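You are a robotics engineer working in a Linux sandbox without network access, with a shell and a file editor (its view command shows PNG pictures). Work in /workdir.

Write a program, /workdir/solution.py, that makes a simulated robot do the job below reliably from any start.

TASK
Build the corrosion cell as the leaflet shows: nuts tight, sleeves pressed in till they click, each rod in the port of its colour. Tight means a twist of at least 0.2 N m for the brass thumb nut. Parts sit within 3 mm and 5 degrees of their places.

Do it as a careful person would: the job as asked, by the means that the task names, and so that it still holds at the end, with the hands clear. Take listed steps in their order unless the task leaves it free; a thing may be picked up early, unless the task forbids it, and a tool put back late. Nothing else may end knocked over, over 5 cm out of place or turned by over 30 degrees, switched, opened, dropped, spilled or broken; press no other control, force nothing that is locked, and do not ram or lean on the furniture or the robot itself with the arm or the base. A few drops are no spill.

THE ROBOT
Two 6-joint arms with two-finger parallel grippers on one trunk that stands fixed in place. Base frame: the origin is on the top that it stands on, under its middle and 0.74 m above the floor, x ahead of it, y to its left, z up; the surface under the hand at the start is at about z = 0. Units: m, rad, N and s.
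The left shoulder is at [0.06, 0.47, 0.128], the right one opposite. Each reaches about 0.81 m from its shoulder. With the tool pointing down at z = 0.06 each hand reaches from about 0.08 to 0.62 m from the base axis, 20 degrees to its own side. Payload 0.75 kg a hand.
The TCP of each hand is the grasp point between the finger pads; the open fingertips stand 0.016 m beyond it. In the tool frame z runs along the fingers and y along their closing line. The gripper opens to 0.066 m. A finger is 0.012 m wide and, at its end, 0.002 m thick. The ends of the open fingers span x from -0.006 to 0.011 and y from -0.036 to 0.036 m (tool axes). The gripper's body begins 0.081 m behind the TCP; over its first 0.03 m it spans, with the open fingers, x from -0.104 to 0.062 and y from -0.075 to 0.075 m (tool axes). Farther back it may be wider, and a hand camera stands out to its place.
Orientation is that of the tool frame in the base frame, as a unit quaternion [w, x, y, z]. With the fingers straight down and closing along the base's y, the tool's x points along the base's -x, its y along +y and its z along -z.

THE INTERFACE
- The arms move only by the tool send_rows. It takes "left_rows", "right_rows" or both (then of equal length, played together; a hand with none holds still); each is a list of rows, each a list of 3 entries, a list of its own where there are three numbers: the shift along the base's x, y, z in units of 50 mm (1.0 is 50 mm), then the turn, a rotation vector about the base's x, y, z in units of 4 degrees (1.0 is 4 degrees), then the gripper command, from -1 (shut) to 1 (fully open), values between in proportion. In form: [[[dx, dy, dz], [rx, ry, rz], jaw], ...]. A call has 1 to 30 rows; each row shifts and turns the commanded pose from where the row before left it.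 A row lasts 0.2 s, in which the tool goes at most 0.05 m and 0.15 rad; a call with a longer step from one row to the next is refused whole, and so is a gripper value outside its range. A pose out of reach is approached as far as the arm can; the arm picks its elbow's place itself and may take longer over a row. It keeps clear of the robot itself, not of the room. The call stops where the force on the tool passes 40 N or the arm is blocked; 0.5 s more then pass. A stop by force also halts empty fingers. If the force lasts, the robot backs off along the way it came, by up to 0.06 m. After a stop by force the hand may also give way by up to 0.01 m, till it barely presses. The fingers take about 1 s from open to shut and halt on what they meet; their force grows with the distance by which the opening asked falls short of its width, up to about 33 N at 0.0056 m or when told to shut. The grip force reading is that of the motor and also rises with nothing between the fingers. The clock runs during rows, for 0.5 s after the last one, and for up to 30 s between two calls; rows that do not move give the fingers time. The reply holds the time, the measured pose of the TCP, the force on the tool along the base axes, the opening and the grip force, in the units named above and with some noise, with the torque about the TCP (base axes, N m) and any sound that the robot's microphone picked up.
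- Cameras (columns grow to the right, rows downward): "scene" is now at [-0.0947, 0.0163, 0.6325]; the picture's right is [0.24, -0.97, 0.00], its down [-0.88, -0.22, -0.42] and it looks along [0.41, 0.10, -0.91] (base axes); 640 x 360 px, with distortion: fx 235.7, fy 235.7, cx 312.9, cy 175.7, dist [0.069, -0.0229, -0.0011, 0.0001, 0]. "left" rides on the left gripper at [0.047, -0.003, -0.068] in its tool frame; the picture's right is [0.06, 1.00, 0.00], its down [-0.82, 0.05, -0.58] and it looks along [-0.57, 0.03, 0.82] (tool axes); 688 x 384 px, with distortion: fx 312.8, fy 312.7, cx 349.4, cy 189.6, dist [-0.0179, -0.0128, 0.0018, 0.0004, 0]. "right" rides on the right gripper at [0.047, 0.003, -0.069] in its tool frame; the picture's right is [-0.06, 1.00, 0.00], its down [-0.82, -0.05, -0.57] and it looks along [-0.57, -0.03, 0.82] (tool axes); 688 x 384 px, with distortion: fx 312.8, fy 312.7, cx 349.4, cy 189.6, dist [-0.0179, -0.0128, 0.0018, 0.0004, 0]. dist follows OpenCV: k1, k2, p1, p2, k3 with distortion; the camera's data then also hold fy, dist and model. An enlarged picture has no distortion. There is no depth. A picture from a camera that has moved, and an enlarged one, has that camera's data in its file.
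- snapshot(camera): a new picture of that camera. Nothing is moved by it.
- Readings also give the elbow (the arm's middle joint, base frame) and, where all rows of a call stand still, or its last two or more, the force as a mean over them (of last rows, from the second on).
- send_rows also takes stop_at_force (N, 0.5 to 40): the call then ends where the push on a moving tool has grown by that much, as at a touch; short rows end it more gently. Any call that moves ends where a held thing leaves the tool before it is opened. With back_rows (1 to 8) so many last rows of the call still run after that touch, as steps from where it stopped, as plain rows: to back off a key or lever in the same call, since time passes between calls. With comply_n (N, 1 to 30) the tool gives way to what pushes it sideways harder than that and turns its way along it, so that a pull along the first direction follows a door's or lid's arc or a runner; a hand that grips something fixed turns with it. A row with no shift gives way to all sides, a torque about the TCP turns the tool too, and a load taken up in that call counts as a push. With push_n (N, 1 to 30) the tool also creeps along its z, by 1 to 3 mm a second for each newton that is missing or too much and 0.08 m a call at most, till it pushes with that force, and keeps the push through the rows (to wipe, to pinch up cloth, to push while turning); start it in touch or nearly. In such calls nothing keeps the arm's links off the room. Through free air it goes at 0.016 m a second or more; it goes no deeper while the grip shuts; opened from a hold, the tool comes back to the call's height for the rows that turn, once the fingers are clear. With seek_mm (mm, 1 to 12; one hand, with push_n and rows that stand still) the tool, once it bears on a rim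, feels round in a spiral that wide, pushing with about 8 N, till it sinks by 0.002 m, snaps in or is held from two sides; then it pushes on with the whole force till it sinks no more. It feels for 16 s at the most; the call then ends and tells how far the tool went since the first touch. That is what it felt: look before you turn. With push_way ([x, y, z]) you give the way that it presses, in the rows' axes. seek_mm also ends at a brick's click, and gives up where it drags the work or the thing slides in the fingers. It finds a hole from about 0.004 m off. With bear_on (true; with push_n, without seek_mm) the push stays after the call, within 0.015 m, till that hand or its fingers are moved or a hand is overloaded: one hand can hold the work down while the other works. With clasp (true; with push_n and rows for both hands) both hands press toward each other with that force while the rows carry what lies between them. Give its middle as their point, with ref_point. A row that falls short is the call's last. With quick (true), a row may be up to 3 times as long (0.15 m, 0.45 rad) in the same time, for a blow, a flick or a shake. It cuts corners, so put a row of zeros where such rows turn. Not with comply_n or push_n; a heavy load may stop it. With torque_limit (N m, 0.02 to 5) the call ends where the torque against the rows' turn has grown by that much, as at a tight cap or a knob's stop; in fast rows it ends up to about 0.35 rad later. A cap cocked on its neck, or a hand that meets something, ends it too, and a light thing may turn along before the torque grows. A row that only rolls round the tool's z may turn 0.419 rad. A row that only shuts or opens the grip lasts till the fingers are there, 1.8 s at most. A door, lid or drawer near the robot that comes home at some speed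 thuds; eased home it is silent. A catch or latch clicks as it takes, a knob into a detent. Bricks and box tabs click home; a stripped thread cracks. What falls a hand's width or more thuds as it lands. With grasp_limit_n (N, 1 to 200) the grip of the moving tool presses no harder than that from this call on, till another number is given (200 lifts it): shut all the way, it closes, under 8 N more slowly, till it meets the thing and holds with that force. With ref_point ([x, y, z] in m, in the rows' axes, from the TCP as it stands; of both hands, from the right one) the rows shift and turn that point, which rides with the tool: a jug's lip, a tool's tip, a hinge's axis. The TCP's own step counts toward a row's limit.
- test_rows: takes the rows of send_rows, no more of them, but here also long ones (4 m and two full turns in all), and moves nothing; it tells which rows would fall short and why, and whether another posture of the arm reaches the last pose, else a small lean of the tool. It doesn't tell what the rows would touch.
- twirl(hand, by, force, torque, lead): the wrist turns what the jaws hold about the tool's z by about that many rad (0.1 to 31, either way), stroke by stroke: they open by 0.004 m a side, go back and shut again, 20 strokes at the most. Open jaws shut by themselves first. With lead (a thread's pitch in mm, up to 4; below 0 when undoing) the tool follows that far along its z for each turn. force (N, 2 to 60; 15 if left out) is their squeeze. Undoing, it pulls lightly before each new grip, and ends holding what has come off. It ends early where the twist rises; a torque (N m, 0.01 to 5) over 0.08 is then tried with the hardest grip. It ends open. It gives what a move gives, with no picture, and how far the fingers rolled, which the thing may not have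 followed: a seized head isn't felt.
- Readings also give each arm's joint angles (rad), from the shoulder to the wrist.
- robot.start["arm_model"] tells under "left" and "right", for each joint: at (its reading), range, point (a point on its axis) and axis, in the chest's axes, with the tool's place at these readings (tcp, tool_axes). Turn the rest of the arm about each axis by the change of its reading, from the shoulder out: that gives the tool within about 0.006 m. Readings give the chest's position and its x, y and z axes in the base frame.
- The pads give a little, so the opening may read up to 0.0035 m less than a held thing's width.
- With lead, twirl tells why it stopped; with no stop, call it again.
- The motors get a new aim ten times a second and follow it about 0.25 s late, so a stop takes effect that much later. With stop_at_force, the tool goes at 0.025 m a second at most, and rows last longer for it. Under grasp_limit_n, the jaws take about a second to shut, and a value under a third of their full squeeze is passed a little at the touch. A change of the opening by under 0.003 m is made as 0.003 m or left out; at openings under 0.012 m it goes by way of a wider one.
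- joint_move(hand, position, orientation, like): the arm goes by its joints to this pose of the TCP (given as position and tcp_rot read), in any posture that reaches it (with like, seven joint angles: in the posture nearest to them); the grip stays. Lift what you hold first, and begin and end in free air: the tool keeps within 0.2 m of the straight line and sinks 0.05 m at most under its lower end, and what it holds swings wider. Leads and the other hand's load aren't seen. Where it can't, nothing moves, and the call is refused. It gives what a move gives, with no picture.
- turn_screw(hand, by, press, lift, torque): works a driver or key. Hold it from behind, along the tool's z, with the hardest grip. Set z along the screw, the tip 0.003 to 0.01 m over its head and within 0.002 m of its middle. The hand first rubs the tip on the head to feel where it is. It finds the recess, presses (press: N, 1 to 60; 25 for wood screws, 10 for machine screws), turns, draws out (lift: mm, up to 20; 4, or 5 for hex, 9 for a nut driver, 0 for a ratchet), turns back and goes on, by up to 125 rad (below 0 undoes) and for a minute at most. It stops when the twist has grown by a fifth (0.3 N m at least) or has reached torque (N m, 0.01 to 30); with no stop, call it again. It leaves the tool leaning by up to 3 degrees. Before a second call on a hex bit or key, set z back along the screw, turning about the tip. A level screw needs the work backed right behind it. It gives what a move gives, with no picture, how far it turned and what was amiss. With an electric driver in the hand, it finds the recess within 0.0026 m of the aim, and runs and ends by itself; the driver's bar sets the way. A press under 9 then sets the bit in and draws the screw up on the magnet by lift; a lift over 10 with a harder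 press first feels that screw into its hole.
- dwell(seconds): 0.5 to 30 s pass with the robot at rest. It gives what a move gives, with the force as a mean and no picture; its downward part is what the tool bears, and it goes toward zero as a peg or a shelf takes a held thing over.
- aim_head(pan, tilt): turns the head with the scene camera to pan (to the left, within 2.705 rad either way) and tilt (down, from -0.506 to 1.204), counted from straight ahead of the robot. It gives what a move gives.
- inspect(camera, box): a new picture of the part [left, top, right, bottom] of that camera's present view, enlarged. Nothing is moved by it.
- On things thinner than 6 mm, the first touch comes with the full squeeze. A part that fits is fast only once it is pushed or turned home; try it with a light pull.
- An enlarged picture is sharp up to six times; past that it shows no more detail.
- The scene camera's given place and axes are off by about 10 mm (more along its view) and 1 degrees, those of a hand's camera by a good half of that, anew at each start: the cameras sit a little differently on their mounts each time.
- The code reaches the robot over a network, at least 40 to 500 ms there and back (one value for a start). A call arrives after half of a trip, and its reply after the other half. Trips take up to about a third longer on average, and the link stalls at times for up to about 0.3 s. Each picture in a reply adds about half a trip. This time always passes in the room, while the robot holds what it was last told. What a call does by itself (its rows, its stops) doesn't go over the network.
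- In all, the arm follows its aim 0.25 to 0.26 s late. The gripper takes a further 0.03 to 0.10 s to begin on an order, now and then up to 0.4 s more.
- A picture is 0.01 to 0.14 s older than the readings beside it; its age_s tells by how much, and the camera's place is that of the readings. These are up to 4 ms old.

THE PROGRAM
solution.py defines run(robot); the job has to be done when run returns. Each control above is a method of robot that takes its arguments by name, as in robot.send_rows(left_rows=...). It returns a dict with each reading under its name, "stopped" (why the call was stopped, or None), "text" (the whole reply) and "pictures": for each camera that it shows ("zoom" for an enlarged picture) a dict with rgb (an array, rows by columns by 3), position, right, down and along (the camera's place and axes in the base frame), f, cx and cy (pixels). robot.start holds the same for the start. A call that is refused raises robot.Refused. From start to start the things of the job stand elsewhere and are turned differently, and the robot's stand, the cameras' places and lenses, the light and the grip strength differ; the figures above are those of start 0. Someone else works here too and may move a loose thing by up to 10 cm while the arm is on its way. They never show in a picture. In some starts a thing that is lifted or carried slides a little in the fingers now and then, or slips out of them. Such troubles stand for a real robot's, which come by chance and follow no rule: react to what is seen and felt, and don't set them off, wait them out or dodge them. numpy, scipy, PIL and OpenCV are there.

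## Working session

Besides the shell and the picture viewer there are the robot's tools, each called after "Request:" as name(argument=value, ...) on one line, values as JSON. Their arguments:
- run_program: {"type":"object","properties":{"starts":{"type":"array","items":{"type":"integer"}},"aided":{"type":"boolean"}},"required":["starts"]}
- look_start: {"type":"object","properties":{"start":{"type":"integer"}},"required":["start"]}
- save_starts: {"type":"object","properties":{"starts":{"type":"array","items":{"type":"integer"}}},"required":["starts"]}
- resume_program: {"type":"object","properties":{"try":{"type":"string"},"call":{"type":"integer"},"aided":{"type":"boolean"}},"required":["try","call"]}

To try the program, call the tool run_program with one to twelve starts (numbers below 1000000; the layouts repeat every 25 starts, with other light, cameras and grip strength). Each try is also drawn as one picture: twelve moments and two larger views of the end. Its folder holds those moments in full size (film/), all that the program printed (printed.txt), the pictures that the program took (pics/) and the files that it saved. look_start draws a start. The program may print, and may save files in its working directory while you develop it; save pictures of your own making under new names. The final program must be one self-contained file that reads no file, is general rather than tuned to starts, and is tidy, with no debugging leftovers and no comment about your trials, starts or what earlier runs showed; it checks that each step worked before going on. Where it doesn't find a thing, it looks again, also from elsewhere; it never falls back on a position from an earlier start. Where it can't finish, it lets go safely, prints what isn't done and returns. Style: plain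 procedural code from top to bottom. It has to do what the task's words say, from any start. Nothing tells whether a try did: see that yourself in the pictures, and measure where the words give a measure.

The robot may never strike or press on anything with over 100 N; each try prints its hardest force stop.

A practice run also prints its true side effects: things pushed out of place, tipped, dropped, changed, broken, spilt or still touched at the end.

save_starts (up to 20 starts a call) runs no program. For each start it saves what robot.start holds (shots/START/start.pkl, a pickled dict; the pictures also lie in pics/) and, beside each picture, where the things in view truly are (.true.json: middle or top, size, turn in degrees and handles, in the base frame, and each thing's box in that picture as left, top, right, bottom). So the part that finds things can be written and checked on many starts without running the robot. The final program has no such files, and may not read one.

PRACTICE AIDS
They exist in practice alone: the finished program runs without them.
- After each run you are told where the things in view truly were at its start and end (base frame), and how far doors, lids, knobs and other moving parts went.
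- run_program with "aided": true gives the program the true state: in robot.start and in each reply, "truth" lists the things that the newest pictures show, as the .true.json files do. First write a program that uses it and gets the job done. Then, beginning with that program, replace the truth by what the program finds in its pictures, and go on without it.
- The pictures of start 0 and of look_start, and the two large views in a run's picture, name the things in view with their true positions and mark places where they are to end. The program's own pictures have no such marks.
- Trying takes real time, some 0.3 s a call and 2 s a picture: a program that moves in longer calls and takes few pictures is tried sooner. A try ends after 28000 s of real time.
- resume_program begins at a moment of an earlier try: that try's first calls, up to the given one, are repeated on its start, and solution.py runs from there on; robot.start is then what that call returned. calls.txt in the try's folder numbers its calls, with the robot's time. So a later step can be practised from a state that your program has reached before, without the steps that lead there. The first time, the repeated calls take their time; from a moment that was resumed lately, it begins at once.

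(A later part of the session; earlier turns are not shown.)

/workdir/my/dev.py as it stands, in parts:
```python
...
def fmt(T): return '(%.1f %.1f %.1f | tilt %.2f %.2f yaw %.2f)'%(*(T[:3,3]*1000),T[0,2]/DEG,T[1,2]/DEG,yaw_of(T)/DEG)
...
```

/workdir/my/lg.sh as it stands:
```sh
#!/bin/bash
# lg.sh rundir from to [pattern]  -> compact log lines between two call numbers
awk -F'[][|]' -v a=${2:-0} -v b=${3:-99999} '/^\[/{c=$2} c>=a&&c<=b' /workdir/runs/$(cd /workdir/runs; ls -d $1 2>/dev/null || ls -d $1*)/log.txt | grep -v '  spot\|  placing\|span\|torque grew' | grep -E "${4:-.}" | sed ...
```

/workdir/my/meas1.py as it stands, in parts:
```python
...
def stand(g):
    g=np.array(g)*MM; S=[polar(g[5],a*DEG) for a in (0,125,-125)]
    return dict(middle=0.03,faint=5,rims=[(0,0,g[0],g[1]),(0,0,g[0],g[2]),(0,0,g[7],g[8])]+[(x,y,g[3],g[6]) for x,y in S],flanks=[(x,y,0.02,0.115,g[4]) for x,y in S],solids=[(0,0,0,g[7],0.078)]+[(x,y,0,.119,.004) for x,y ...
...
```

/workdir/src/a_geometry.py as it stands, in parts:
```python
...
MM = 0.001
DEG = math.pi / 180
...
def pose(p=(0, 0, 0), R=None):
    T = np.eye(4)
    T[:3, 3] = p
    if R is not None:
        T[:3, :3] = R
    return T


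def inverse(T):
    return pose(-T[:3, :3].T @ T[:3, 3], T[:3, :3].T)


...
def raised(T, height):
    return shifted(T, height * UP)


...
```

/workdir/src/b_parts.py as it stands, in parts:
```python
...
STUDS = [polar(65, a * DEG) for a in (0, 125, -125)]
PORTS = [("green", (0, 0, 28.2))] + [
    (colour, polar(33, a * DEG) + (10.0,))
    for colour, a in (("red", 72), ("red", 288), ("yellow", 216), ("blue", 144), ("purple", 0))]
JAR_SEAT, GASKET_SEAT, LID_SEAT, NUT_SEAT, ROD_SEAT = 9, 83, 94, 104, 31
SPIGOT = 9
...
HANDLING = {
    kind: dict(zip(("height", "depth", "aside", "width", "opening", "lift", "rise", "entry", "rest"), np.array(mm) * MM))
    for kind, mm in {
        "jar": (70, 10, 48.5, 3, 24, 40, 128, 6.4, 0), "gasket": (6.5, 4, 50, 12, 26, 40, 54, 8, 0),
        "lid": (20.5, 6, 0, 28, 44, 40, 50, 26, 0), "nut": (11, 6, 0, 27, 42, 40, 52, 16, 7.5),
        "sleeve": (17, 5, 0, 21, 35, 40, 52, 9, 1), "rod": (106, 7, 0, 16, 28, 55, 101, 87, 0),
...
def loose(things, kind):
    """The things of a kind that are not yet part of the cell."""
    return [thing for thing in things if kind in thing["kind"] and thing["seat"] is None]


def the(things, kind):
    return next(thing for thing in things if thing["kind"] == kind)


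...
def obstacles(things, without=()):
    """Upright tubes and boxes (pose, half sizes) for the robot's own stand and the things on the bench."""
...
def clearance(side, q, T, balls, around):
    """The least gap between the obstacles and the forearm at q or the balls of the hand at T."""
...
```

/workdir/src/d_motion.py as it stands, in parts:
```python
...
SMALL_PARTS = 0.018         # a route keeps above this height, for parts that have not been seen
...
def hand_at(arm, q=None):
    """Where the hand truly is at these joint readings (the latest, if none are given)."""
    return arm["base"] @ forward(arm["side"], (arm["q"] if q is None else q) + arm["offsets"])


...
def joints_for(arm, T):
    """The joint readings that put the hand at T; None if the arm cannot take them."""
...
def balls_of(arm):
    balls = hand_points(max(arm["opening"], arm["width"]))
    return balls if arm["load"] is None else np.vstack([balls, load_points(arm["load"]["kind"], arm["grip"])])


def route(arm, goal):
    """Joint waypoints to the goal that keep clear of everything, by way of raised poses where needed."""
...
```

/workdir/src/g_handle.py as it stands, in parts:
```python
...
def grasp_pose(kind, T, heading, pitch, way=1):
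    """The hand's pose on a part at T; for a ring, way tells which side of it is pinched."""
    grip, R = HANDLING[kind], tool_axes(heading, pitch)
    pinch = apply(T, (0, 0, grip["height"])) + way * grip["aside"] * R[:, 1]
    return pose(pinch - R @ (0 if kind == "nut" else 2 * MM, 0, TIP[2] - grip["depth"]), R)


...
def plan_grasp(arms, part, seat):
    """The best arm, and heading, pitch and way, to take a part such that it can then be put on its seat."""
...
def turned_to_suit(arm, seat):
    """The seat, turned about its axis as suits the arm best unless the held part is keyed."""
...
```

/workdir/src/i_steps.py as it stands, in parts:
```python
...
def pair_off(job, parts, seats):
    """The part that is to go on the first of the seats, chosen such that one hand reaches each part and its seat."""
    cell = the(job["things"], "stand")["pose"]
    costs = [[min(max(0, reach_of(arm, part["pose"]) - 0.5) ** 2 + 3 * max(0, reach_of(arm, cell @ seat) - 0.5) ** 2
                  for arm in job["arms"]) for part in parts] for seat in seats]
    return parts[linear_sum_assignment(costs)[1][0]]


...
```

```bash
cd /workdir && W=200 my/lg.sh 032_start13 240 270; echo; cat runs/032_start13/printed.txt | tail; W=200 my/lg.sh 032_start19 555 580; cat runs/032_start19/printed.txt | tail -5; echo;  W=200 my/lg.sh 032_start18 235 275; cat my/dev.py; cat my/t16.py
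```

```text
240 line_up [-1.25 -0.21] 4.7 [-2.21 2.53 -4.1 -0.56 7.46 -2.45]
242 line_up [ 0.39 -2.34] 7.2 [-2.12 -1.03 -3.4 1.26 -6.28 -1.45]
244 line_up [-0.76 -1.4 ] 1.9 [-3.51 8.72 -3.13 2.01 -0.1 -2.81]
246 line_up [-1.06 -1.16] 5.8 [-2.27 -1.59 0.69 -2.21 -3.5 -1.85]
247 dipped to 7.6 of 16.0 [-0.5 -0.18 7.64] [-0.4 1.8 -2.7]
247 lowered to 7.6 [-0.5 -0.18 7.64]
251 measure lid #54 (335.3 -3.6 93.9 | 0.1 0.2 -1.2) 0.99 T 330 0 z 94..122 -90.0
252 measure nut #55 (298.1 50.4 110.8 | 0.1 0 53.8) 0.68 T 292 53 z 111..126 -20.0
252 seated nut [-0.96 -0. -0.61]
252 STEP install_next ['nut'] 
252 PLAN nut right [300. -10.] 3.102959517373881
255 measure nut #56 (570.2 -241.1 0.9 | 0 0 -0.0) 0.78 T 568 -234 z 0..15 -37.0
261 closed in (0.4 -0.7 0.6 | 0.2 -0.1 -0.2)
262 measure nut #57 (570.1 -241.3 0.6 | 0 0 -0.0) 0.73 T 568 -234 z 0..15 -37.0
263 closed 0.0264 30.6
265 load nut #58 0.73 [-0.05 -0.7 -1.17 0.2 1.67 -0. ] (568.9 -240.8 44.1 | 1.0 -1.4 -0.1) T 567 -234 z 42..58 -37.0
265 TROUBLE the right arm finds no clear way File "solution.py", line 790, in route
267 load nut #59 0.73 [ 0.03 -0.03 -0.09 0.15 0.12 -0. ] (570.4 -242.5 94.1 | 1.3 -1.3 -0.2) T 569 -236 z 92..107 -38.0
270 load nut #60 0.69 [ 0.01 -0.03 -0.08 0.34 0.14 -0. ] (570.7 -243.4 155.7 | -0.9 -2.4 -0.4) T 569 -237 z 150..167 -38.0
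270 END rss 282 MB cpu 65

the right arm finds no clear way; trying again
Stopped: the right arm finds no clear way
The right hand is not clear: the right arm finds no clear way
Not done: nut not fast, nut not fast, nut not in place, sleeve not in place, sleeve not in place, sleeve not in place, sleeve not in place, sleeve not in place, sleeve not in place, green rod not in place, red rod not in place, red rod not in place, yellow rod not in place, blue rod not in place, purple rod not in place
calls 270 clock 546 real 910
555 dipped to 0.9 of 9.0 [-0.61 -0.19 0.93] [ 4.5 -11.3 8.3]
555 lowered to 0.9 [-0.61 -0.19 0.93]
556 sink [-0.81 0.25 7.07] [ 0.9 -0.8 3.9] 0.0199
557 > send_rows F [-3.8, 5.8, 6.0] w 0.0199 | heard: snap
557 sink [-0.82 0.28 11.61] [-3.8 5.8 6. ] 0.0199
561 measure lid #87 (297.0 4.2 93.8 | 0 0.1 -2.5) 0.97 T 299 -2 z 94..122 -93.0
562 measure sleeve #88 (271.3 24.8 95.8 | 0 0.1 142.5) 0.95 T 273 19 z 95..118 -91.0
562 seated sleeve [ 0.02 -0.02 1.03]
562 STEP install_next ['sleeve'] 
562 PLAN sleeve right [120. 20.] 4.65998320991965
566 measure sleeve #89 (529.8 -254.6 2.1 | 0 -0.1 -0.0) 0.91 
569 closed in (-0.3 0.3 -0.6 | 0.1 -0.1 -0.1)
570 measure sleeve #90 (529.7 -255.2 2.0 | -0.1 -0.2 0.0) 0.81 
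571 closed 0.0196 30.9
573 load sleeve #91 0.80 [ 0.56 0.08 -0.57 0.34 -0.51 -0. ] (529.9 -255.0 44.9 | -0.4 -0.6 0.1) 
573 TROUBLE the right arm finds no clear way File "solution.py", line 790, in route
575 load sleeve #92 0.81 [-0.01 0.01 -0.01 0.07 -0.04 -0. ] (529.2 -253.2 94.4 | -0.2 -0.7 0.1) 
577 load sleeve #93 0.81 [ 0.01 0. -0.01 -0. 0.06 0. ] (527.7 -252.7 143.7 | -0.1 -0.5 0.2) 
577 END rss 299 MB cpu 81
the right arm finds no clear way; trying again
Stopped: the right arm finds no clear way
The right hand is not clear: the right arm finds no clear way
Not done: sleeve not in place, sleeve not in place, sleeve not in place, sleeve not in place, green rod not in place, red rod not in place, red rod not in place, yellow rod not in place, blue rod not in place, purple rod not in place
calls 577 clock 1067 real 1986

237 load nut #53 0.77 [-0.02 -0.01 0.04 -0.03 -0.03 -0. ] (217.3 61.6 122.5 | 0 0 -145.7) T 226 57 z 123..139 -45.0
237 line_up [-1.28 -3.09] 3.2 [ 0.91 -7.56 18.29 -0.5 -2.11 -0.36]
239 line_up [0.46 0.52] 5.3 [-0.33 -3.07 5.07 -0.62 -7.64 0.18]
241 line_up [0.61 0.6 ] 6.3 [-0.67 -3.7 2.73 -0.29 -6.02 -1.48]
243 line_up [0.24 0.58] 6.5 [-0.33 -1.15 -2.74 0.51 -0.31 -1.13]
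244 dipped to 7.4 of 16.0 [1.29 0.95 7.42] [-1.3 -9.4 -8.6]
244 lowered to 7.4 [1.29 0.95 7.42]
248 measure lid #54 (259.9 14.4 93.2 | -0.1 0.2 4.3) 1.00 T 268 9 z 94..122 -86.0
249 measure nut #55 (219.5 64.9 112.4 | 0 0 -145.7) 0.60 T 228 60 z 111..126 -47.0
249 seated nut [0.76 0.14 1.66]
249 STEP install_next ['nut'] 
249 PLAN nut right [110. 5.] 2.5644341152168204
249 TROUBLE the right arm finds no clear way File "solution.py", line 790, in route
252 STEP install_next ['nut'] 
252 PLAN nut right [290. -10.] 2.66482180946259
256 measure nut #56 (511.4 -228.9 1.5 | 0 0.0 -0.0) 0.82 T 514 -238 z 0..15 -142.0
259 closed in (0.3 0.6 -1.0 | 0.1 0.2 0.1)
260 measure nut #57 (511.6 -229.0 1.4 | 0 0 -0.0) 0.63 T 514 -238 z 0..15 -142.0
261 closed 0.0262 32.8
263 load nut #58 0.71 [ 0.41 0.3 0.67 0.5 -0.59 -0. ] (512.2 -228.2 41.0 | 0 0.6 0.3) T 515 -237 z 39..55 -142.0
263 TROUBLE the right arm finds no clear way File "solution.py", line 790, in route
265 load nut #59 0.65 [ 0.09 0.03 -0.16 0.48 0.31 -0. ] (509.4 -229.0 91.9 | 0.9 0.6 0.4) T 513 -238 z 91..106 -142.0
269 load nut #60 0.70 [-0.19 -0.01 0.29 -0.46 -1.18 0. ] (512.0 -230.0 10.7 | -0.9 0.8 0.0) T 515 -239 z 9..25 -142.0
269 line_up [-0.47 -1.45] 4.3 [-1.96 1.69 -1.6 0.92 7.64 -3.22]
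271 line_up [-0.17 0.24] 4.9 [ 1.32 -2.76 5.14 -1.36 -6.07 0.42]
272 dipped to 0.4 of 5.0 [-0.34 -0.09 0.37] [-3.9 -1.6 -1.5]
272 lowered to 0.4 [-0.34 -0.09 0.37]
275 STEP install_next ['nut'] 
275 PLAN nut right [230. -10.] 3.1859955871117815
import sys,pickle,glob,os
for f in sorted(glob.glob('/workdir/src/[a-z]_*.py')): exec(compile(open(f).read(),f,'exec'))
np.set_printoptions(precision=2,suppress=True,linewidth=200)
def draw(view,items,sc=1,gamma=1.0):
    im=(255*(np.clip(view['rgb'][:,:,::-1],0,255)/255)**gamma).astype(np.uint8); im=cv2.resize(im,None,fx=sc,fy=sc,interpolation=cv2.INTER_CUBIC)
    for k,it in enumerate(items):
        P=apply(it[1],outline(it[0],it[1],view,it[2] if len(it)>2 else (),spacing=6)[0]) if isinstance(it,tuple) else it
        for u in project(view,P):
            if abs(u).max()<3000: cv2.circle(im,tuple(int(v) for v in ((u+0.5)*sc-0.5)*8),6,[(255,0,255),(0,255,255),(255,255,0)][k%3],-1,cv2.LINE_AA,3)
    return im
def sheet(I,cols,name='/workdir/my/a.png',size=None):
    size=size or I[0].shape[1::-1]; I=[cv2.resize(i,size,interpolation=cv2.INTER_AREA) for i in I]
    while len(I)%cols: I.append(np.zeros_like(I[0]))
    cv2.imwrite(name,np.vstack([np.hstack(I[i:i+cols]) for i in range(0,len(I),cols)]))

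def fmt(T): return '(%.1f %.1f %.1f | tilt %.2f %.2f yaw %.2f)'%(*(T[:3,3]*1000),T[0,2]/DEG,T[1,2]/DEG,yaw_of(T)/DEG)
def load_view(f,camera=None):
    d=pickle.load(open(f,'rb')); pic=dict(d['pic'],rgb=cv2.imdecode(d['jpg'],cv2.IMREAD_COLOR))
    v=make_view(pic,d['camera'] if camera is None else camera); v.update({k:x for k,x in d.items() if k not in('jpg','hidden','camera','pic')}); v['raw']=pic
    v['hidden']=None if d['hidden'] is None else cv2.imdecode(d['hidden'],0)
    return v
src=open('/workdir/my/t15.py').read(); exec(src[:src.index('for s in [int')])
s=int(sys.argv[1]); job=layout(s); th=job['things']; st=the(th,'stand'); R=job['arms'][0]
def seat(name,places):
    for p,t in zip(places,[t for t in th if t['name']==name]): t['seat']=pose(np.array(p)*MM); t['pose']=st['pose']@t['seat']
seat('jar',[(0,0,9)]); seat('gasket',[(0,0,83)]); seat('lid',[(0,0,94)]); seat('nut',[(x,y,104) for x,y in STUDS]); seat('sleeve',[(x,y,85+z) for _,(x,y,z) in PORTS])
for c in dict(PORTS): seat(c+' rod',[(x,y,31) for k,(x,y,_) in PORTS if k==c])
rod=[t for t in th if t['name']=='purple rod'][0]; around=obstacles(th,[rod]); b=bearing('right',rod['pose'][:3,3]); print('reach',reach_of(R,rod['pose']),'bearing',b/DEG)
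for pitch in (5,10,15,20,25,30,45):
    o=[]
    for h in np.arange(-6,7)*10:
        T=grasp_pose('rod',rod['pose'],b+h*DEG,pitch*DEG); q=joints_for(R,T); q2=joints_for(R,raised(T,0.101))
        o.append('  --  ' if q is None else '%5.1f%s'%(1e3*clearance('right',q,T,hand_points(0.023),around),' ' if q2 is not None else '!'))
    print('%2d'%pitch,*o)
```

```bash
cd /workdir && cat my/t15.py; ls runs/032_start13/states runs/032_start13; cat > my/t18.py <<'E'
exec(open('/workdir/my/dev.py').read())
note=lambda *a:None
def st(run,n):
    job=pickle.load(open('/workdir/runs/%s/states/%d.pkl'%(run,n),'rb'))['job']; return job
def diag(arm,goal):
    side,start,balls=arm['side'],arm['aim'],balls_of(arm)
    tubes,boxes=obstacles(arm['things'],[arm['load']])
    around=np.vstack([tubes,(0,0,-1,SMALL_PARTS,9,-1)]),boxes
    print('start',start,'goal',goal)
    for nm,q in (('start',start),('goal',goal)):
        T=hand_at(arm,q); last=q
        print(nm,fmt(T),'gap %.1f'%(1e3*clearance(side,q,T,balls,around)), 'leaflet only %.1f'%(1e3*clearance(side,q,T,balls,(np.array([(0,0,-2,-1,1,-1.)]),boxes[1:3]))))
        for height in (0.04,0.08,0.13,0.19,0.26):
            up=joints_for(arm,raised(T,height)); how='straight'
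            if up is None or up[2]<0.45 or abs(up-last).max()>0.8:
                up=last+(0,-0.12,0,0,min(0.1,max(0,2.12-last[4])),0); how='shoulder'
            last=up; U=hand_at(arm,up)
            print('   ',height,how,U[:3,3]*1e3,'gap %.1f'%(1e3*clearance(side,up,U,balls,around)),'leaflet %.1f'%(1e3*clearance(side,up,U,balls,(np.array([(0,0,-2,-1,1,-1.)]),boxes[1:3]))))
for run,n,name,seats in (('032_start13',252,'nut',None),('032_start19',562,'sleeve',None),('032_start18',252,'nut',None)):
    job=st(run,n); th=job['things']; stand=the(th,'stand')
    places=[(x,y,NUT_SEAT) for x,y in STUDS] if name=='nut' else [(x,y,LID_SEAT+z-SPIGOT) for _,(x,y,z) in PORTS[::-1]]
    parts=loose(th,name); seats=[pose(np.array(p)*MM) for p in places][-len(parts):]
    part=pair_off(job,parts,seats); c,arm,how=plan_grasp(job['arms'],part,stand['pose']@seats[0]); print(run,c,np.array(how[:2])/DEG,'leaflet',fmt(the(th,'leaflet')['pose']))
    G=grasp_pose(name,part['pose'],*how); arm['load']=part; arm['grip']=inverse(G)@part['pose']; arm['opening']=0; arm['width']=HANDLING[name]['width']
    arm['aim']=joints_for(arm,raised(G,0.04)); seat=seats[0]@turned_to_suit(arm,stand['pose']@seats[0])
    goal=joints_for(arm,raised(stand['pose']@seat,HANDLING[name]['rise'])@inverse(arm['grip']))
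    try: route(arm,goal); print('ok')
    except Trouble as t: print(t)
    diag(arm,goal)
E
python3 my/t18.py
```

```text
exec(open('/workdir/my/dev.py').read())
import json,time
def note(*a): pass
class RB: pass
def layout(s):
    tr={}
    for f in glob.glob('/workdir/shots/%d/pics/*.true.json'%s):
        t=json.load(open(f)); t=t if isinstance(t,list) else t['things']
        for x in t: tr[(x['name'],round(x['centre'][0],2),round(x['centre'][1],2))]=x
    rb=RB(); rb.start=pickle.load(open('/workdir/shots/%d/start.pkl'%s,'rb')); job=new_job(rb); th=job['things']
    for t in th: t['doubt']=0
    for x in tr.values():
        w=x['name'].split(); name=w[0]+' rod' if w[-1] not in MODELS or w[-1]=='rod' else w[-1]
        c=[t for t in th if t['name']==name and t['pose'] is None]
        if c: c[0]['pose']=upright(*x['centre'][:2],x['foot_top_z'][0],(x['yaw']+90)*DEG)
    rods=np.array([t['pose'][:2,3] for t in th if 'colour' in t and t['pose'] is not None]); d=rods[rods[:,1].argmax()]-rods[rods[:,1].argmin()]
    the(th,'rack')['pose']=upright(*rods.mean(0),0,math.atan2(-d[0],d[1])); the(th,'leaflet')['pose']=upright(max(0.44,the(th,'stand')['pose'][0,3]+0.11),0.02)
    return job
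for s in [int(a) for a in sys.argv[1:]] or range(20):
    job=layout(s); th=job['things']; out=[]; t0=time.time(); st=the(th,'stand')
    if st['pose'] is None: print(s,'no stand'); continue
    steps=[('jar',[(0,0,JAR_SEAT)]),('gasket',[(0,0,GASKET_SEAT)]),('lid',[(0,0,LID_SEAT)]),('nut',[(x,y,NUT_SEAT) for x,y in STUDS]),('sleeve',[(x,y,LID_SEAT+z-SPIGOT) for _,(x,y,z) in PORTS[::-1]])]+[(c+' rod',[(x,y,ROD_SEAT) for k,(x,y,_) in PORTS if k==c]) for c in dict(PORTS)]
    for name,places in steps:
        seats=[pose(np.array(p)*MM) for p in places]; o=[]
        for i in range(len(seats)):
            parts=[t for t in th if t['name']==name and t['seat'] is None]; known=[t for t in parts if t['pose'] is not None]
            if known:
                part=pair_off(job,known,seats[i:i+len(known)]); c,arm,how=plan_grasp(job['arms'],part,st['pose']@seats[i])
                o.append('XXX' if arm is None else '%s%.0f%s'%(arm['side'][0].upper(),how[1]/DEG,'(%.1f)'%c if c>3 else ''))
            else: part=parts[0]
            part['seat']=seats[i]; part['pose']=st['pose']@seats[i]
        if name=='nut':
            for n in [t for t in th if t['kind']=='nut']:
                try: a,h,p=upright_hand(job,n,0.04,on_nut,[0.]); o.append('t%s%.1f/%.2f'%(a['side'][0],p/DEG,joints_for(a,on_nut(n,h,p))[2]))
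                except Trouble: o.append('tXXX')
        out.append(name[0]+':'+','.join(o))
    print(s,'%.0fs'%(time.time()-t0),*out,flush=True)
runs/032_start13:
calls.txt
dbg
film
film.png
log.txt
pics
printed.txt
solution.py
states

runs/032_start13/states:
0.pkl
108.pkl
139.pkl
163.pkl
214.pkl
252.pkl
75.pkl
9.pkl
032_start13 3.102959517373881 [300. -10.] leaflet (510.0 36.0 0.0 | tilt 0.00 0.00 yaw -2.00)
the right arm finds no clear way
start [0.36 0.83 0.84 0.21 1.49 1.42] goal [ 1.06  0.58  0.91  0.03  1.82 -0.04]
start (567.9 -242.3 60.8 | tilt -4.97 8.62 yaw -60.00) gap 7.8 leaflet only 7.8
    0.04 straight [ 567.87 -242.32  100.85] gap 4.5 leaflet 4.5
    0.08 straight [ 567.87 -242.32  140.85] gap 5.3 leaflet 5.3
    0.13 shoulder [ 544.39 -252.19  206.28] gap 54.4 leaflet 54.4
    0.19 shoulder [ 513.92 -265.06  267.78] gap 113.5 leaflet 113.5
    0.26 shoulder [ 476.94 -280.71  324.46] gap 159.8 leaflet 181.1
goal (297.7 -54.5 176.7 | tilt -4.39 -8.93 yaw 63.83) gap 33.3 leaflet only 150.9
    0.04 straight [297.67 -54.48 216.73] gap 72.6 leaflet 190.9
    0.08 shoulder [280.87 -83.94 275.47] gap 131.9 leaflet 249.3
    0.13 shoulder [ 266.77 -108.74  328.06] gap 189.4 leaflet 300.8
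    0.19 shoulder [ 253.49 -132.18  376.46] gap 211.2 leaflet 347.7
    0.26 shoulder [ 237.46 -160.5   421.27] gap 217.7 leaflet 374.7
032_start19 4.65998320991965 [120.  20.] leaflet (456.0 4.0 0.0 | tilt 0.00 0.00 yaw 2.00)
the right arm finds no clear way
start [ 0.3   0.68  1.12  0.31  1.45 -1.9 ] goal [ 1.13  0.26  1.45 -0.02  1.1  -0.09]
start (529.8 -256.0 68.0 | tilt -9.80 16.97 yaw 120.00) gap 11.0 leaflet only 11.0
    0.04 straight [ 529.8  -256.02  108.02] gap 6.0 leaflet 6.0
    0.08 straight [ 529.8  -256.02  148.02] gap 6.4 leaflet 6.4
    0.13 straight [ 529.8  -256.02  198.02] gap 23.2 leaflet 23.2
    0.19 shoulder [ 499.93 -267.43  258.33] gap 80.0 leaflet 80.0
    0.26 shoulder [ 463.66 -281.49  313.91] gap 145.0 leaflet 145.0
goal (268.8 -15.7 174.8 | tilt 7.51 18.10 yaw 67.45) gap 24.4 leaflet only 143.3
    0.04 straight [268.79 -15.72 214.8 ] gap 62.6 leaflet 183.3
    0.08 straight [268.79 -15.72 254.8 ] gap 102.1 leaflet 223.3
    0.13 straight [268.79 -15.72 304.8 ] gap 151.8 leaflet 273.3
    0.19 shoulder [250.61 -54.69 355.26] gap 203.9 leaflet 323.6
    0.26 shoulder [230.11 -98.71 399.85] gap 217.3 leaflet 368.1
032_start18 2.66482180946259 [290. -10.] leaflet (454.0 42.0 0.0 | tilt 0.00 0.00 yaw 2.00)
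the right arm finds no clear way
start [0.42 0.6  1.26 0.13 1.28 1.61] goal [ 1.19  0.51  1.04 -0.04  1.78  0.09]
start (509.3 -229.4 60.8 | tilt -3.40 9.35 yaw -70.00) gap 13.6 leaflet only 13.6
    0.04 straight [ 509.33 -229.43  100.85] gap 16.0 leaflet 16.0
    0.08 straight [ 509.33 -229.43  140.85] gap 20.7 leaflet 20.7
    0.13 straight [ 509.33 -229.43  190.85] gap 39.4 leaflet 39.4
    0.19 straight [ 509.33 -229.43  250.85] gap 70.8 leaflet 70.8
    0.26 shoulder [ 475.18 -246.55  308.93] gap 138.9 leaflet 138.9
goal (227.4 -39.9 176.0 | tilt -4.32 -8.96 yaw 64.29) gap 33.3 leaflet only 150.2
    0.04 straight [227.44 -39.92 216.04] gap 72.6 leaflet 190.2
    0.08 straight [227.44 -39.92 256.04] gap 112.4 leaflet 230.2
    0.13 shoulder [220.58 -57.25 310.37] gap 166.6 leaflet 282.8
    0.19 shoulder [211.38 -80.52 362.08] gap 190.5 leaflet 333.2
    0.26 shoulder [ 199.96 -109.37  410.42] gap 200.5 leaflet 363.7
```

```bash
cd /workdir && W=220 my/lg.sh 032_start9 665 700; echo; W=220 my/lg.sh 032_start11 812 845; grep -h "pop" runs/032_*/log.txt | cut -c1-200
```

```text
666 measure lid #111 (192.6 1.8 93.9 | 0 0 -175.2) 0.95 T 186 6 z 94..122 95.0
667 measure sleeve #112 (184.9 -30.4 95.7 | 0.1 0 64.8) 0.96 T 178 -26 z 95..118 -71.0
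667 seated sleeve [-0.18 -0.06 0.84]
667 STEP install_next ['sleeve'] 
667 PLAN sleeve right [50. 0.] 2.1930935384164476
669 measure sleeve #113 (398.7 -33.4 -0.7 | 0 0 0.0) 0.93 T 393 -27 z 0..23 -150.0
673 closed in (0.7 -0.1 -0.5 | 0.1 -0.1 -0.1)
674 measure sleeve #114 (398.9 -32.9 -0.4 | -0.1 -0.1 0.0) 0.95 T 393 -27 z 0..23 -150.0
675 closed 0.0198 33.3
677 load sleeve #115 0.93 [-0.78 -0.45 0.36 -0.1 -0.25 0. ] (399.4 -33.7 41.0 | -0.2 -0.5 -0.0) T 393 -28 z 41..65 -151.0
679 load sleeve #116 0.89 [-0.06 -0.01 0.14 -0.01 0.09 -0. ] (189.5 2.6 160.2 | 0.3 0.7 24.9) T 183 7 z 160..183 -126.0
680 measure lid #117 (192.6 1.9 94.0 | 0 -0.1 -175.2) 1.00 T 186 6 z 94..122 95.0
683 load sleeve #118 0.81 [ 0.06 0.01 -0.11 0.02 0.02 0. ] (192.3 2.0 130.3 | -0.2 -0.9 25.0) T 186 6 z 130..153 -126.0
683 line_up [-0.29 0.08] 8.2 [ 0.29 -5.72 -0.95 0.73 0.71 -3.16]
684 dipped to 1.8 of 9.0 [0.07 0.53 1.77] [-0.8 -3.3 -1.6]
684 lowered to 1.8 [0.07 0.53 1.77]
685 sink [0.16 0.48 7.55] [-1. -0.8 3. ] 0.0198
686 sink [ 0.19 0.58 12.23] [-1.9 -4.8 7.7] 0.0198
687 > send_rows F [-1.1, -3.3, 9.9] w 0.0198 | heard: snap
687 sink [ 0.22 0.69 16.15] [-1.1 -3.3 9.9] 0.0198
688 > send_rows F [2.0, 8.8, 2.4] w 0.0198 | heard: pop
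691 measure lid #119 (192.1 1.8 93.9 | 0 -0.1 -174.8) 1.00 T 185 6 z 94..122 96.0
692 measure sleeve #120 (192.1 1.9 114.9 | 0 0 25.2) 0.86 T 185 7 z 114..137 -126.0
692 seated sleeve [0.03 0.16 1.8 ]
692 STEP install_next ['green rod'] 
692 PLAN green rod right [80. 15.] 1.1898554535689276
694 measure green rod #121 (363.9 -307.3 6.2 | 0.2 0.1 -0.0) 0.92 T 361 -300 z 6..147 -89.0
698 closed in (-1.0 -0.2 0.8 | 0 0.0 -0.2)
699 measure green rod #122 (364.2 -307.1 5.3 | 0.3 0.2 0.0) 0.91 T 361 -300 z 6..147 -89.0
700 closed 0.0148 32.9

814 closed in (0.2 -0.4 -0.3 | 0 -0.2 0.2)
815 measure green rod #144 (390.2 -289.3 5.2 | 0.1 0.7 -0.0) 0.76 T 393 -292 z 6..147 -87.0
816 closed 0.0144 32.6
818 load long rod #145 0.92 [ 1.1 -0.9 -0.47 0.13 -0.1 0. ] (388.9 -288.6 58.7 | 0.3 0.6 0.0) T 392 -292 z 59..201 -87.0
820 load long rod #146 0.94 [ 0.02 -0.06 -0.06 -0.04 -0.07 -0. ] (248.9 -1.6 155.2 | -0.2 -0.3 -7.9) T 253 -5 z 154..296 -95.0
821 measure lid #147 (249.1 -0.5 94.0 | 0 0 -2.8) 1.00 T 253 -5 z 94..122 -93.0
824 load long rod #148 0.93 [-0.01 -0. 0.02 -0. 0.06 0. ] (248.4 -0.6 140.2 | 0 -0.5 -7.9) T 253 -4 z 140..281 -95.0
824 line_up [-0.63 -0.01] 4.2 [-0.59 -1.34 4.75 2.51 -3.39 1.88]
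826 line_up [0.08 1.96] 4.1 [ 1.32 -0.18 4.35 -0.33 -9.16 2.96]
828 line_up [ 0.06 -0.63] 3.7 [-0.05 -3.16 9.11 -0.87 -5.49 0.47]
830 line_up [-0.21 0. ] 3.8 [-0.32 8.22 -9.75 1.16 7.93 -0.52]
831 dipped to 90.9 of 105.0 [ 0.44 -0.29 90.85] [-3.4 -8.4 -6.4]
832 > send_rows F [-1.0, -2.2, -0.9] w 0.0146 | heard: pop
832 sink [-0.22 0.29 4.43] [-1. -2.2 -0.9] 0.0146
833 sink [1.29 2.52 7.76] [-1.8 -2.9 4.2] 0.0146
834 sink [ 1.44 2.62 12.01] [ 0.9 1.7 12.2] 0.0146
834 lowered to 1.0 [2.33 5.31 1.03]
838 measure lid #149 (248.8 -0.2 93.8 | 0.1 0.1 -2.6) 1.00 T 253 -5 z 94..122 -93.0
839 measure green rod #150 (249.3 -0.1 32.9 | -0.2 -0.5 -7.6) 0.86 T 253 -5 z 32..173 -95.0
839 seated green rod [ 0.05 -0.95 2.03]
839 STEP install_next ['red rod'] 
839 PLAN red rod right [90. 15.] 1.2309484332983336
841 measure red rod #151 (382.9 -150.6 5.9 | 0 0.4 -0.0) 0.95 T 386 -154 z 6..129 -87.0
843 closed in (1.1 -0.3 0 | 0 0 -0.1)
844 measure red rod #152 (383.1 -150.9 5.5 | 0 0.7 0.0) 0.96 T 386 -154 z 6..129 -87.0
845 closed 0.0144 33.2
[832|1466|2735]    > send_rows F [-1.0, -2.2, -0.9] w 0.0146 | heard: pop
[765|1381|2650]    > send_rows F [-2.6, -5.7, -3.4] w 0.0146 | heard: pop
[525|976|1835]    > send_rows F [2.6, 4.9, 1.8] w 0.0196 | heard: pop
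[688|1383|2684]    > send_rows F [2.0, 8.8, 2.4] w 0.0198 | heard: pop
```

```bash
cd /workdir && for s in 0 2 3 4 5 7 9 11 16 18 19; do echo "== $s"; W=120 my/lg.sh 032_start$s 0 9999 'heard|seated sleeve' | sed -E 's/> send_rows//; s/seated sleeve/S/' | tr '\n' ';' | cut -c1-900; echo; done
```

```text
== 0
497  F [-2.6, -6.5, 21.7] w 0.0196 | heard: snap;502 S [-0.11 -0.14 0.72];535  F [0.0, -6.4, 18.0] w 0.0196 | heard: snap;540 S [ 0.07 -0.18 0.96];562  F [-1.1, -4.4, 20.8] w 0.0196 | heard: snap;567 S [-0.15 -0.14 0.99];614  F [-2.1, -7.8, 10.4] w 0.0196 | heard: snap;619 S [-0.02 -0.26 0.96];657  F [-2.1, 8.3, 4.9] w 0.0198 | heard: snap;662 S [0.05 0.18 0.77];693  F [-2.3, -8.7, 12.3] w 0.0198 | heard: snap;698 S [-0.06 -0.22 0.74];

== 2
551  F [-1.1, -2.9, 19.3] w 0.0198 | heard: snap;556 S [-0.21 -0.1 0.93];580 S [ 0.17 -0.04 1.25];608  F [-7.7, -12.8, 14.8] w 0.0198 | heard: snap;613 S [-0.31 -0.2 1.1 ];652  F [-3.7, -4.8, 20.7] w 0.0198 | heard: snap;657 S [-0.2 -0.22 1.06];766 S [-0.37 -0.5 0.77];789 S [-0.24 -0.46 0.93];799  F [-5.4, -8.4, 15.1] w 0.0137 | heard: snap;809  F [-3.3, -6.4, 8.3] w 0.0125 | heard: snap;825  F [-2.8, -3.6, 24.1] w 0.0125 | heard: snap;

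== 3
481  F [-2.6, -10.5, 10.3] w 0.0198 | heard: snap;486 S [-0.21 0.01 0.96];507  F [-2.8, -9.0, 8.6] w 0.0198 | heard: snap;512 S [ 0.03 -0.19 0.92];541  F [-1.9, -6.5, 15.9] w 0.0198 | heard: snap;546 S [-0.2 0.01 0.84];573  F [-3.0, -13.1, 18.8] w 0.0198 | heard: snap;578 S [-0.08 -0.1 0.74];627  F [-3.4, -11.1, 12.9] w 0.0198 | heard: snap;632 S [-0.17 -0.16 0.93];666  F [-2.3, -3.6, 22.0] w 0.0198 | heard: snap;671 S [-0.12 -0.15 0.66];

== 4
505  F [-2.3, -5.9, 14.9] w 0.0196 | heard: snap;510 S [-0.14 0.01 0.59];542  F [0.3, -0.5, 14.7] w 0.0198 | heard: snap;547 S [-0.04 -0.17 0.82];572  F [-1.8, -6.2, 14.9] w 0.0196 | heard: snap;577 S [-0.2 -0.1 0.88];608 S [-0.36 -0.31 0.98];657  F [0.9, 3.0, 13.4] w 0.0196 | heard: snap;662 S [-0.11 -0.03 0.71];707  F [0.2, -2.0, 18.0] w 0.0196 | heard: snap;712 S [-0.07 -0.02 0.65];722  F [-2.1, -6.6, 25.8] w 0.014 | heard: snap;

== 5
550  F [-2.9, -9.3, 17.5] w 0.0198 | heard: snap;555 S [ 0.07 -0.26 0.85];575  F [-2.1, -14.4, 13.8] w 0.0198 | heard: snap;580 S [-0.1 -0.18 0.77];611 S [ 0.03 -0.12 0.73];632  F [-1.9, -3.5, 9.5] w 0.0198 | heard: snap;637 S [-0.15 -0.2 0.99];673  F [-3.2, -13.4, 17.2] w 0.0198 | heard: snap;678 S [-0.1 -0.13 0.83];702  F [-1.8, -4.9, 18.5] w 0.0198 | heard: snap;707 S [-0.04 -0.1 0.62];719  F [-0.7, 6.9, 24.6] w 0.0148 | heard: snap;

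== 7
650  F [-7.2, -11.7, 11.1] w 0.0195 | heard: snap;655 S [-0.01 -0.15 1.14];692  F [-1.1, -4.5, 24.7] w 0.0197 | heard: snap;697 S [-0.14 -0.19 0.71];733  F [-1.5, -2.6, 20.0] w 0.0197 | heard: snap;738 S [-0.21 0. 0.72];768  F [-8.0, -14.5, 11.3] w 0.0197 | heard: snap;773 S [-0.18 -0.13 1.01];827 S [-0.38 0.18 1.02];852  F [-9.2, -14.3, 11.7] w 0.0197 | heard: snap;857 S [-0.16 -0.19 0.64];868  F [1.8, -1.2, 9.6] w 0.0132 | heard: snap;

== 9
517  F [-1.8, -7.4, 13.2] w 0.0198 | heard: snap;522 S [-0.25 0.01 0.82];552  F [-3.6, -8.3, 21.1] w 0.0198 | heard: snap;557 S [ 0.04 -0.19 0.7 ];590  F [-1.8, -5.1, 15.7] w 0.0198 | heard: snap;595 S [-0.11 -0.02 0.56];628  F [-2.5, -15.0, 17.3] w 0.0198 | heard: snap;633 S [-0.07 -0.15 0.57];662  F [-2.8, -9.1, 6.6] w 0.0198 | heard: snap;667 S [-0.18 -0.06 0.84];687  F [-1.1, -3.3, 9.9] w 0.0198 | heard: snap;688  F [2.0, 8.8, 2.4] w 0.0198 | heard: pop;692 S [0.03 0.16 1.8 ];

== 11
539 S [0.02 0.12 1.03];560  F [-2.8, -8.5, 12.6] w 0.0199 | heard: snap;565 S [-0.05 -0.2 0.85];661  F [-2.1, -6.2, 17.3] w 0.0198 | heard: snap;666 S [-0.16 0.08 0.83];707 S [-0.17 -0.13 1.07];737  F [-3.2, 8.9, 4.6] w 0.0199 | heard: snap;742 S [0.07 0.18 0.87];774  F [-6.4, -15.2, 13.0] w 0.0199 | heard: snap;779 S [-0.11 -0.15 0.68];792  F [-1.3, -3.4, 16.1] w 0.0139 | heard: snap;806  F [-3.2, -7.5, 12.3] w 0.0133 | heard: snap;832  F [-1.0, -2.2, -0.9] w 0.0146 | heard: pop;

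== 16
496  F [-9.0, -12.3, 20.6] w 0.0198 | heard: snap;501 S [ 0.09 -0.16 0.91];551  F [-4.3, -7.3, 21.8] w 0.0196 | heard: snap;556 S [0.02 0.11 0.83];579  F [-2.9, -3.1, 19.9] w 0.0196 | heard: snap;584 S [-0.2 -0.05 0.8 ];605  F [-4.3, -3.8, 13.3] w 0.02 | heard: snap;610 S [-0.14 -0.15 0.93];631  F [-10.6, -15.2, 10.6] w 0.0196 | heard: snap;636 S [-0.24 -0.06 0.78];662  F [-9.3, -12.7, 16.5] w 0.0196 | heard: snap;667 S [-0.15 -0.06 0.72];

== 18
555  F [-2.9, -4.8, 7.2] w 0.0197 | heard: snap;560 S [-0.14 -0.01 0.74];588  F [-2.2, -5.3, 23.7] w 0.0202 | heard: snap;593 S [-0.04 -0.07 0.41];629  F [-3.0, -5.9, 14.7] w 0.0197 | heard: snap;634 S [-0.23 0. 0.74];657  F [-0.5, -1.9, 11.5] w 0.0197 | heard: snap;662 S [-0.17 -0.22 0.82];692 S [-0.16 0.06 0.99];728  F [-2.0, -5.2, 9.4] w 0.0199 | heard: snap;733 S [-0.14 -0.11 0.67];742  F [-1.2, 3.0, 9.5] w 0.0134 | heard: snap;765  F [-2.6, -5.7, -3.4] w 0.0146 | heard: pop;766  F [-2.4, -5.5, -3.7] w 0.0226 | heard: snap;

== 19
524  F [-8.7, -15.8, 15.7] w 0.0196 | heard: snap;525  F [2.6, 4.9, 1.8] w 0.0196 | heard: pop;529 S [-0.35 -0.14 1.9 ];557  F [-3.8, 5.8, 6.0] w 0.0199 | heard: snap;562 S [ 0.02 -0.02 1.03];
```

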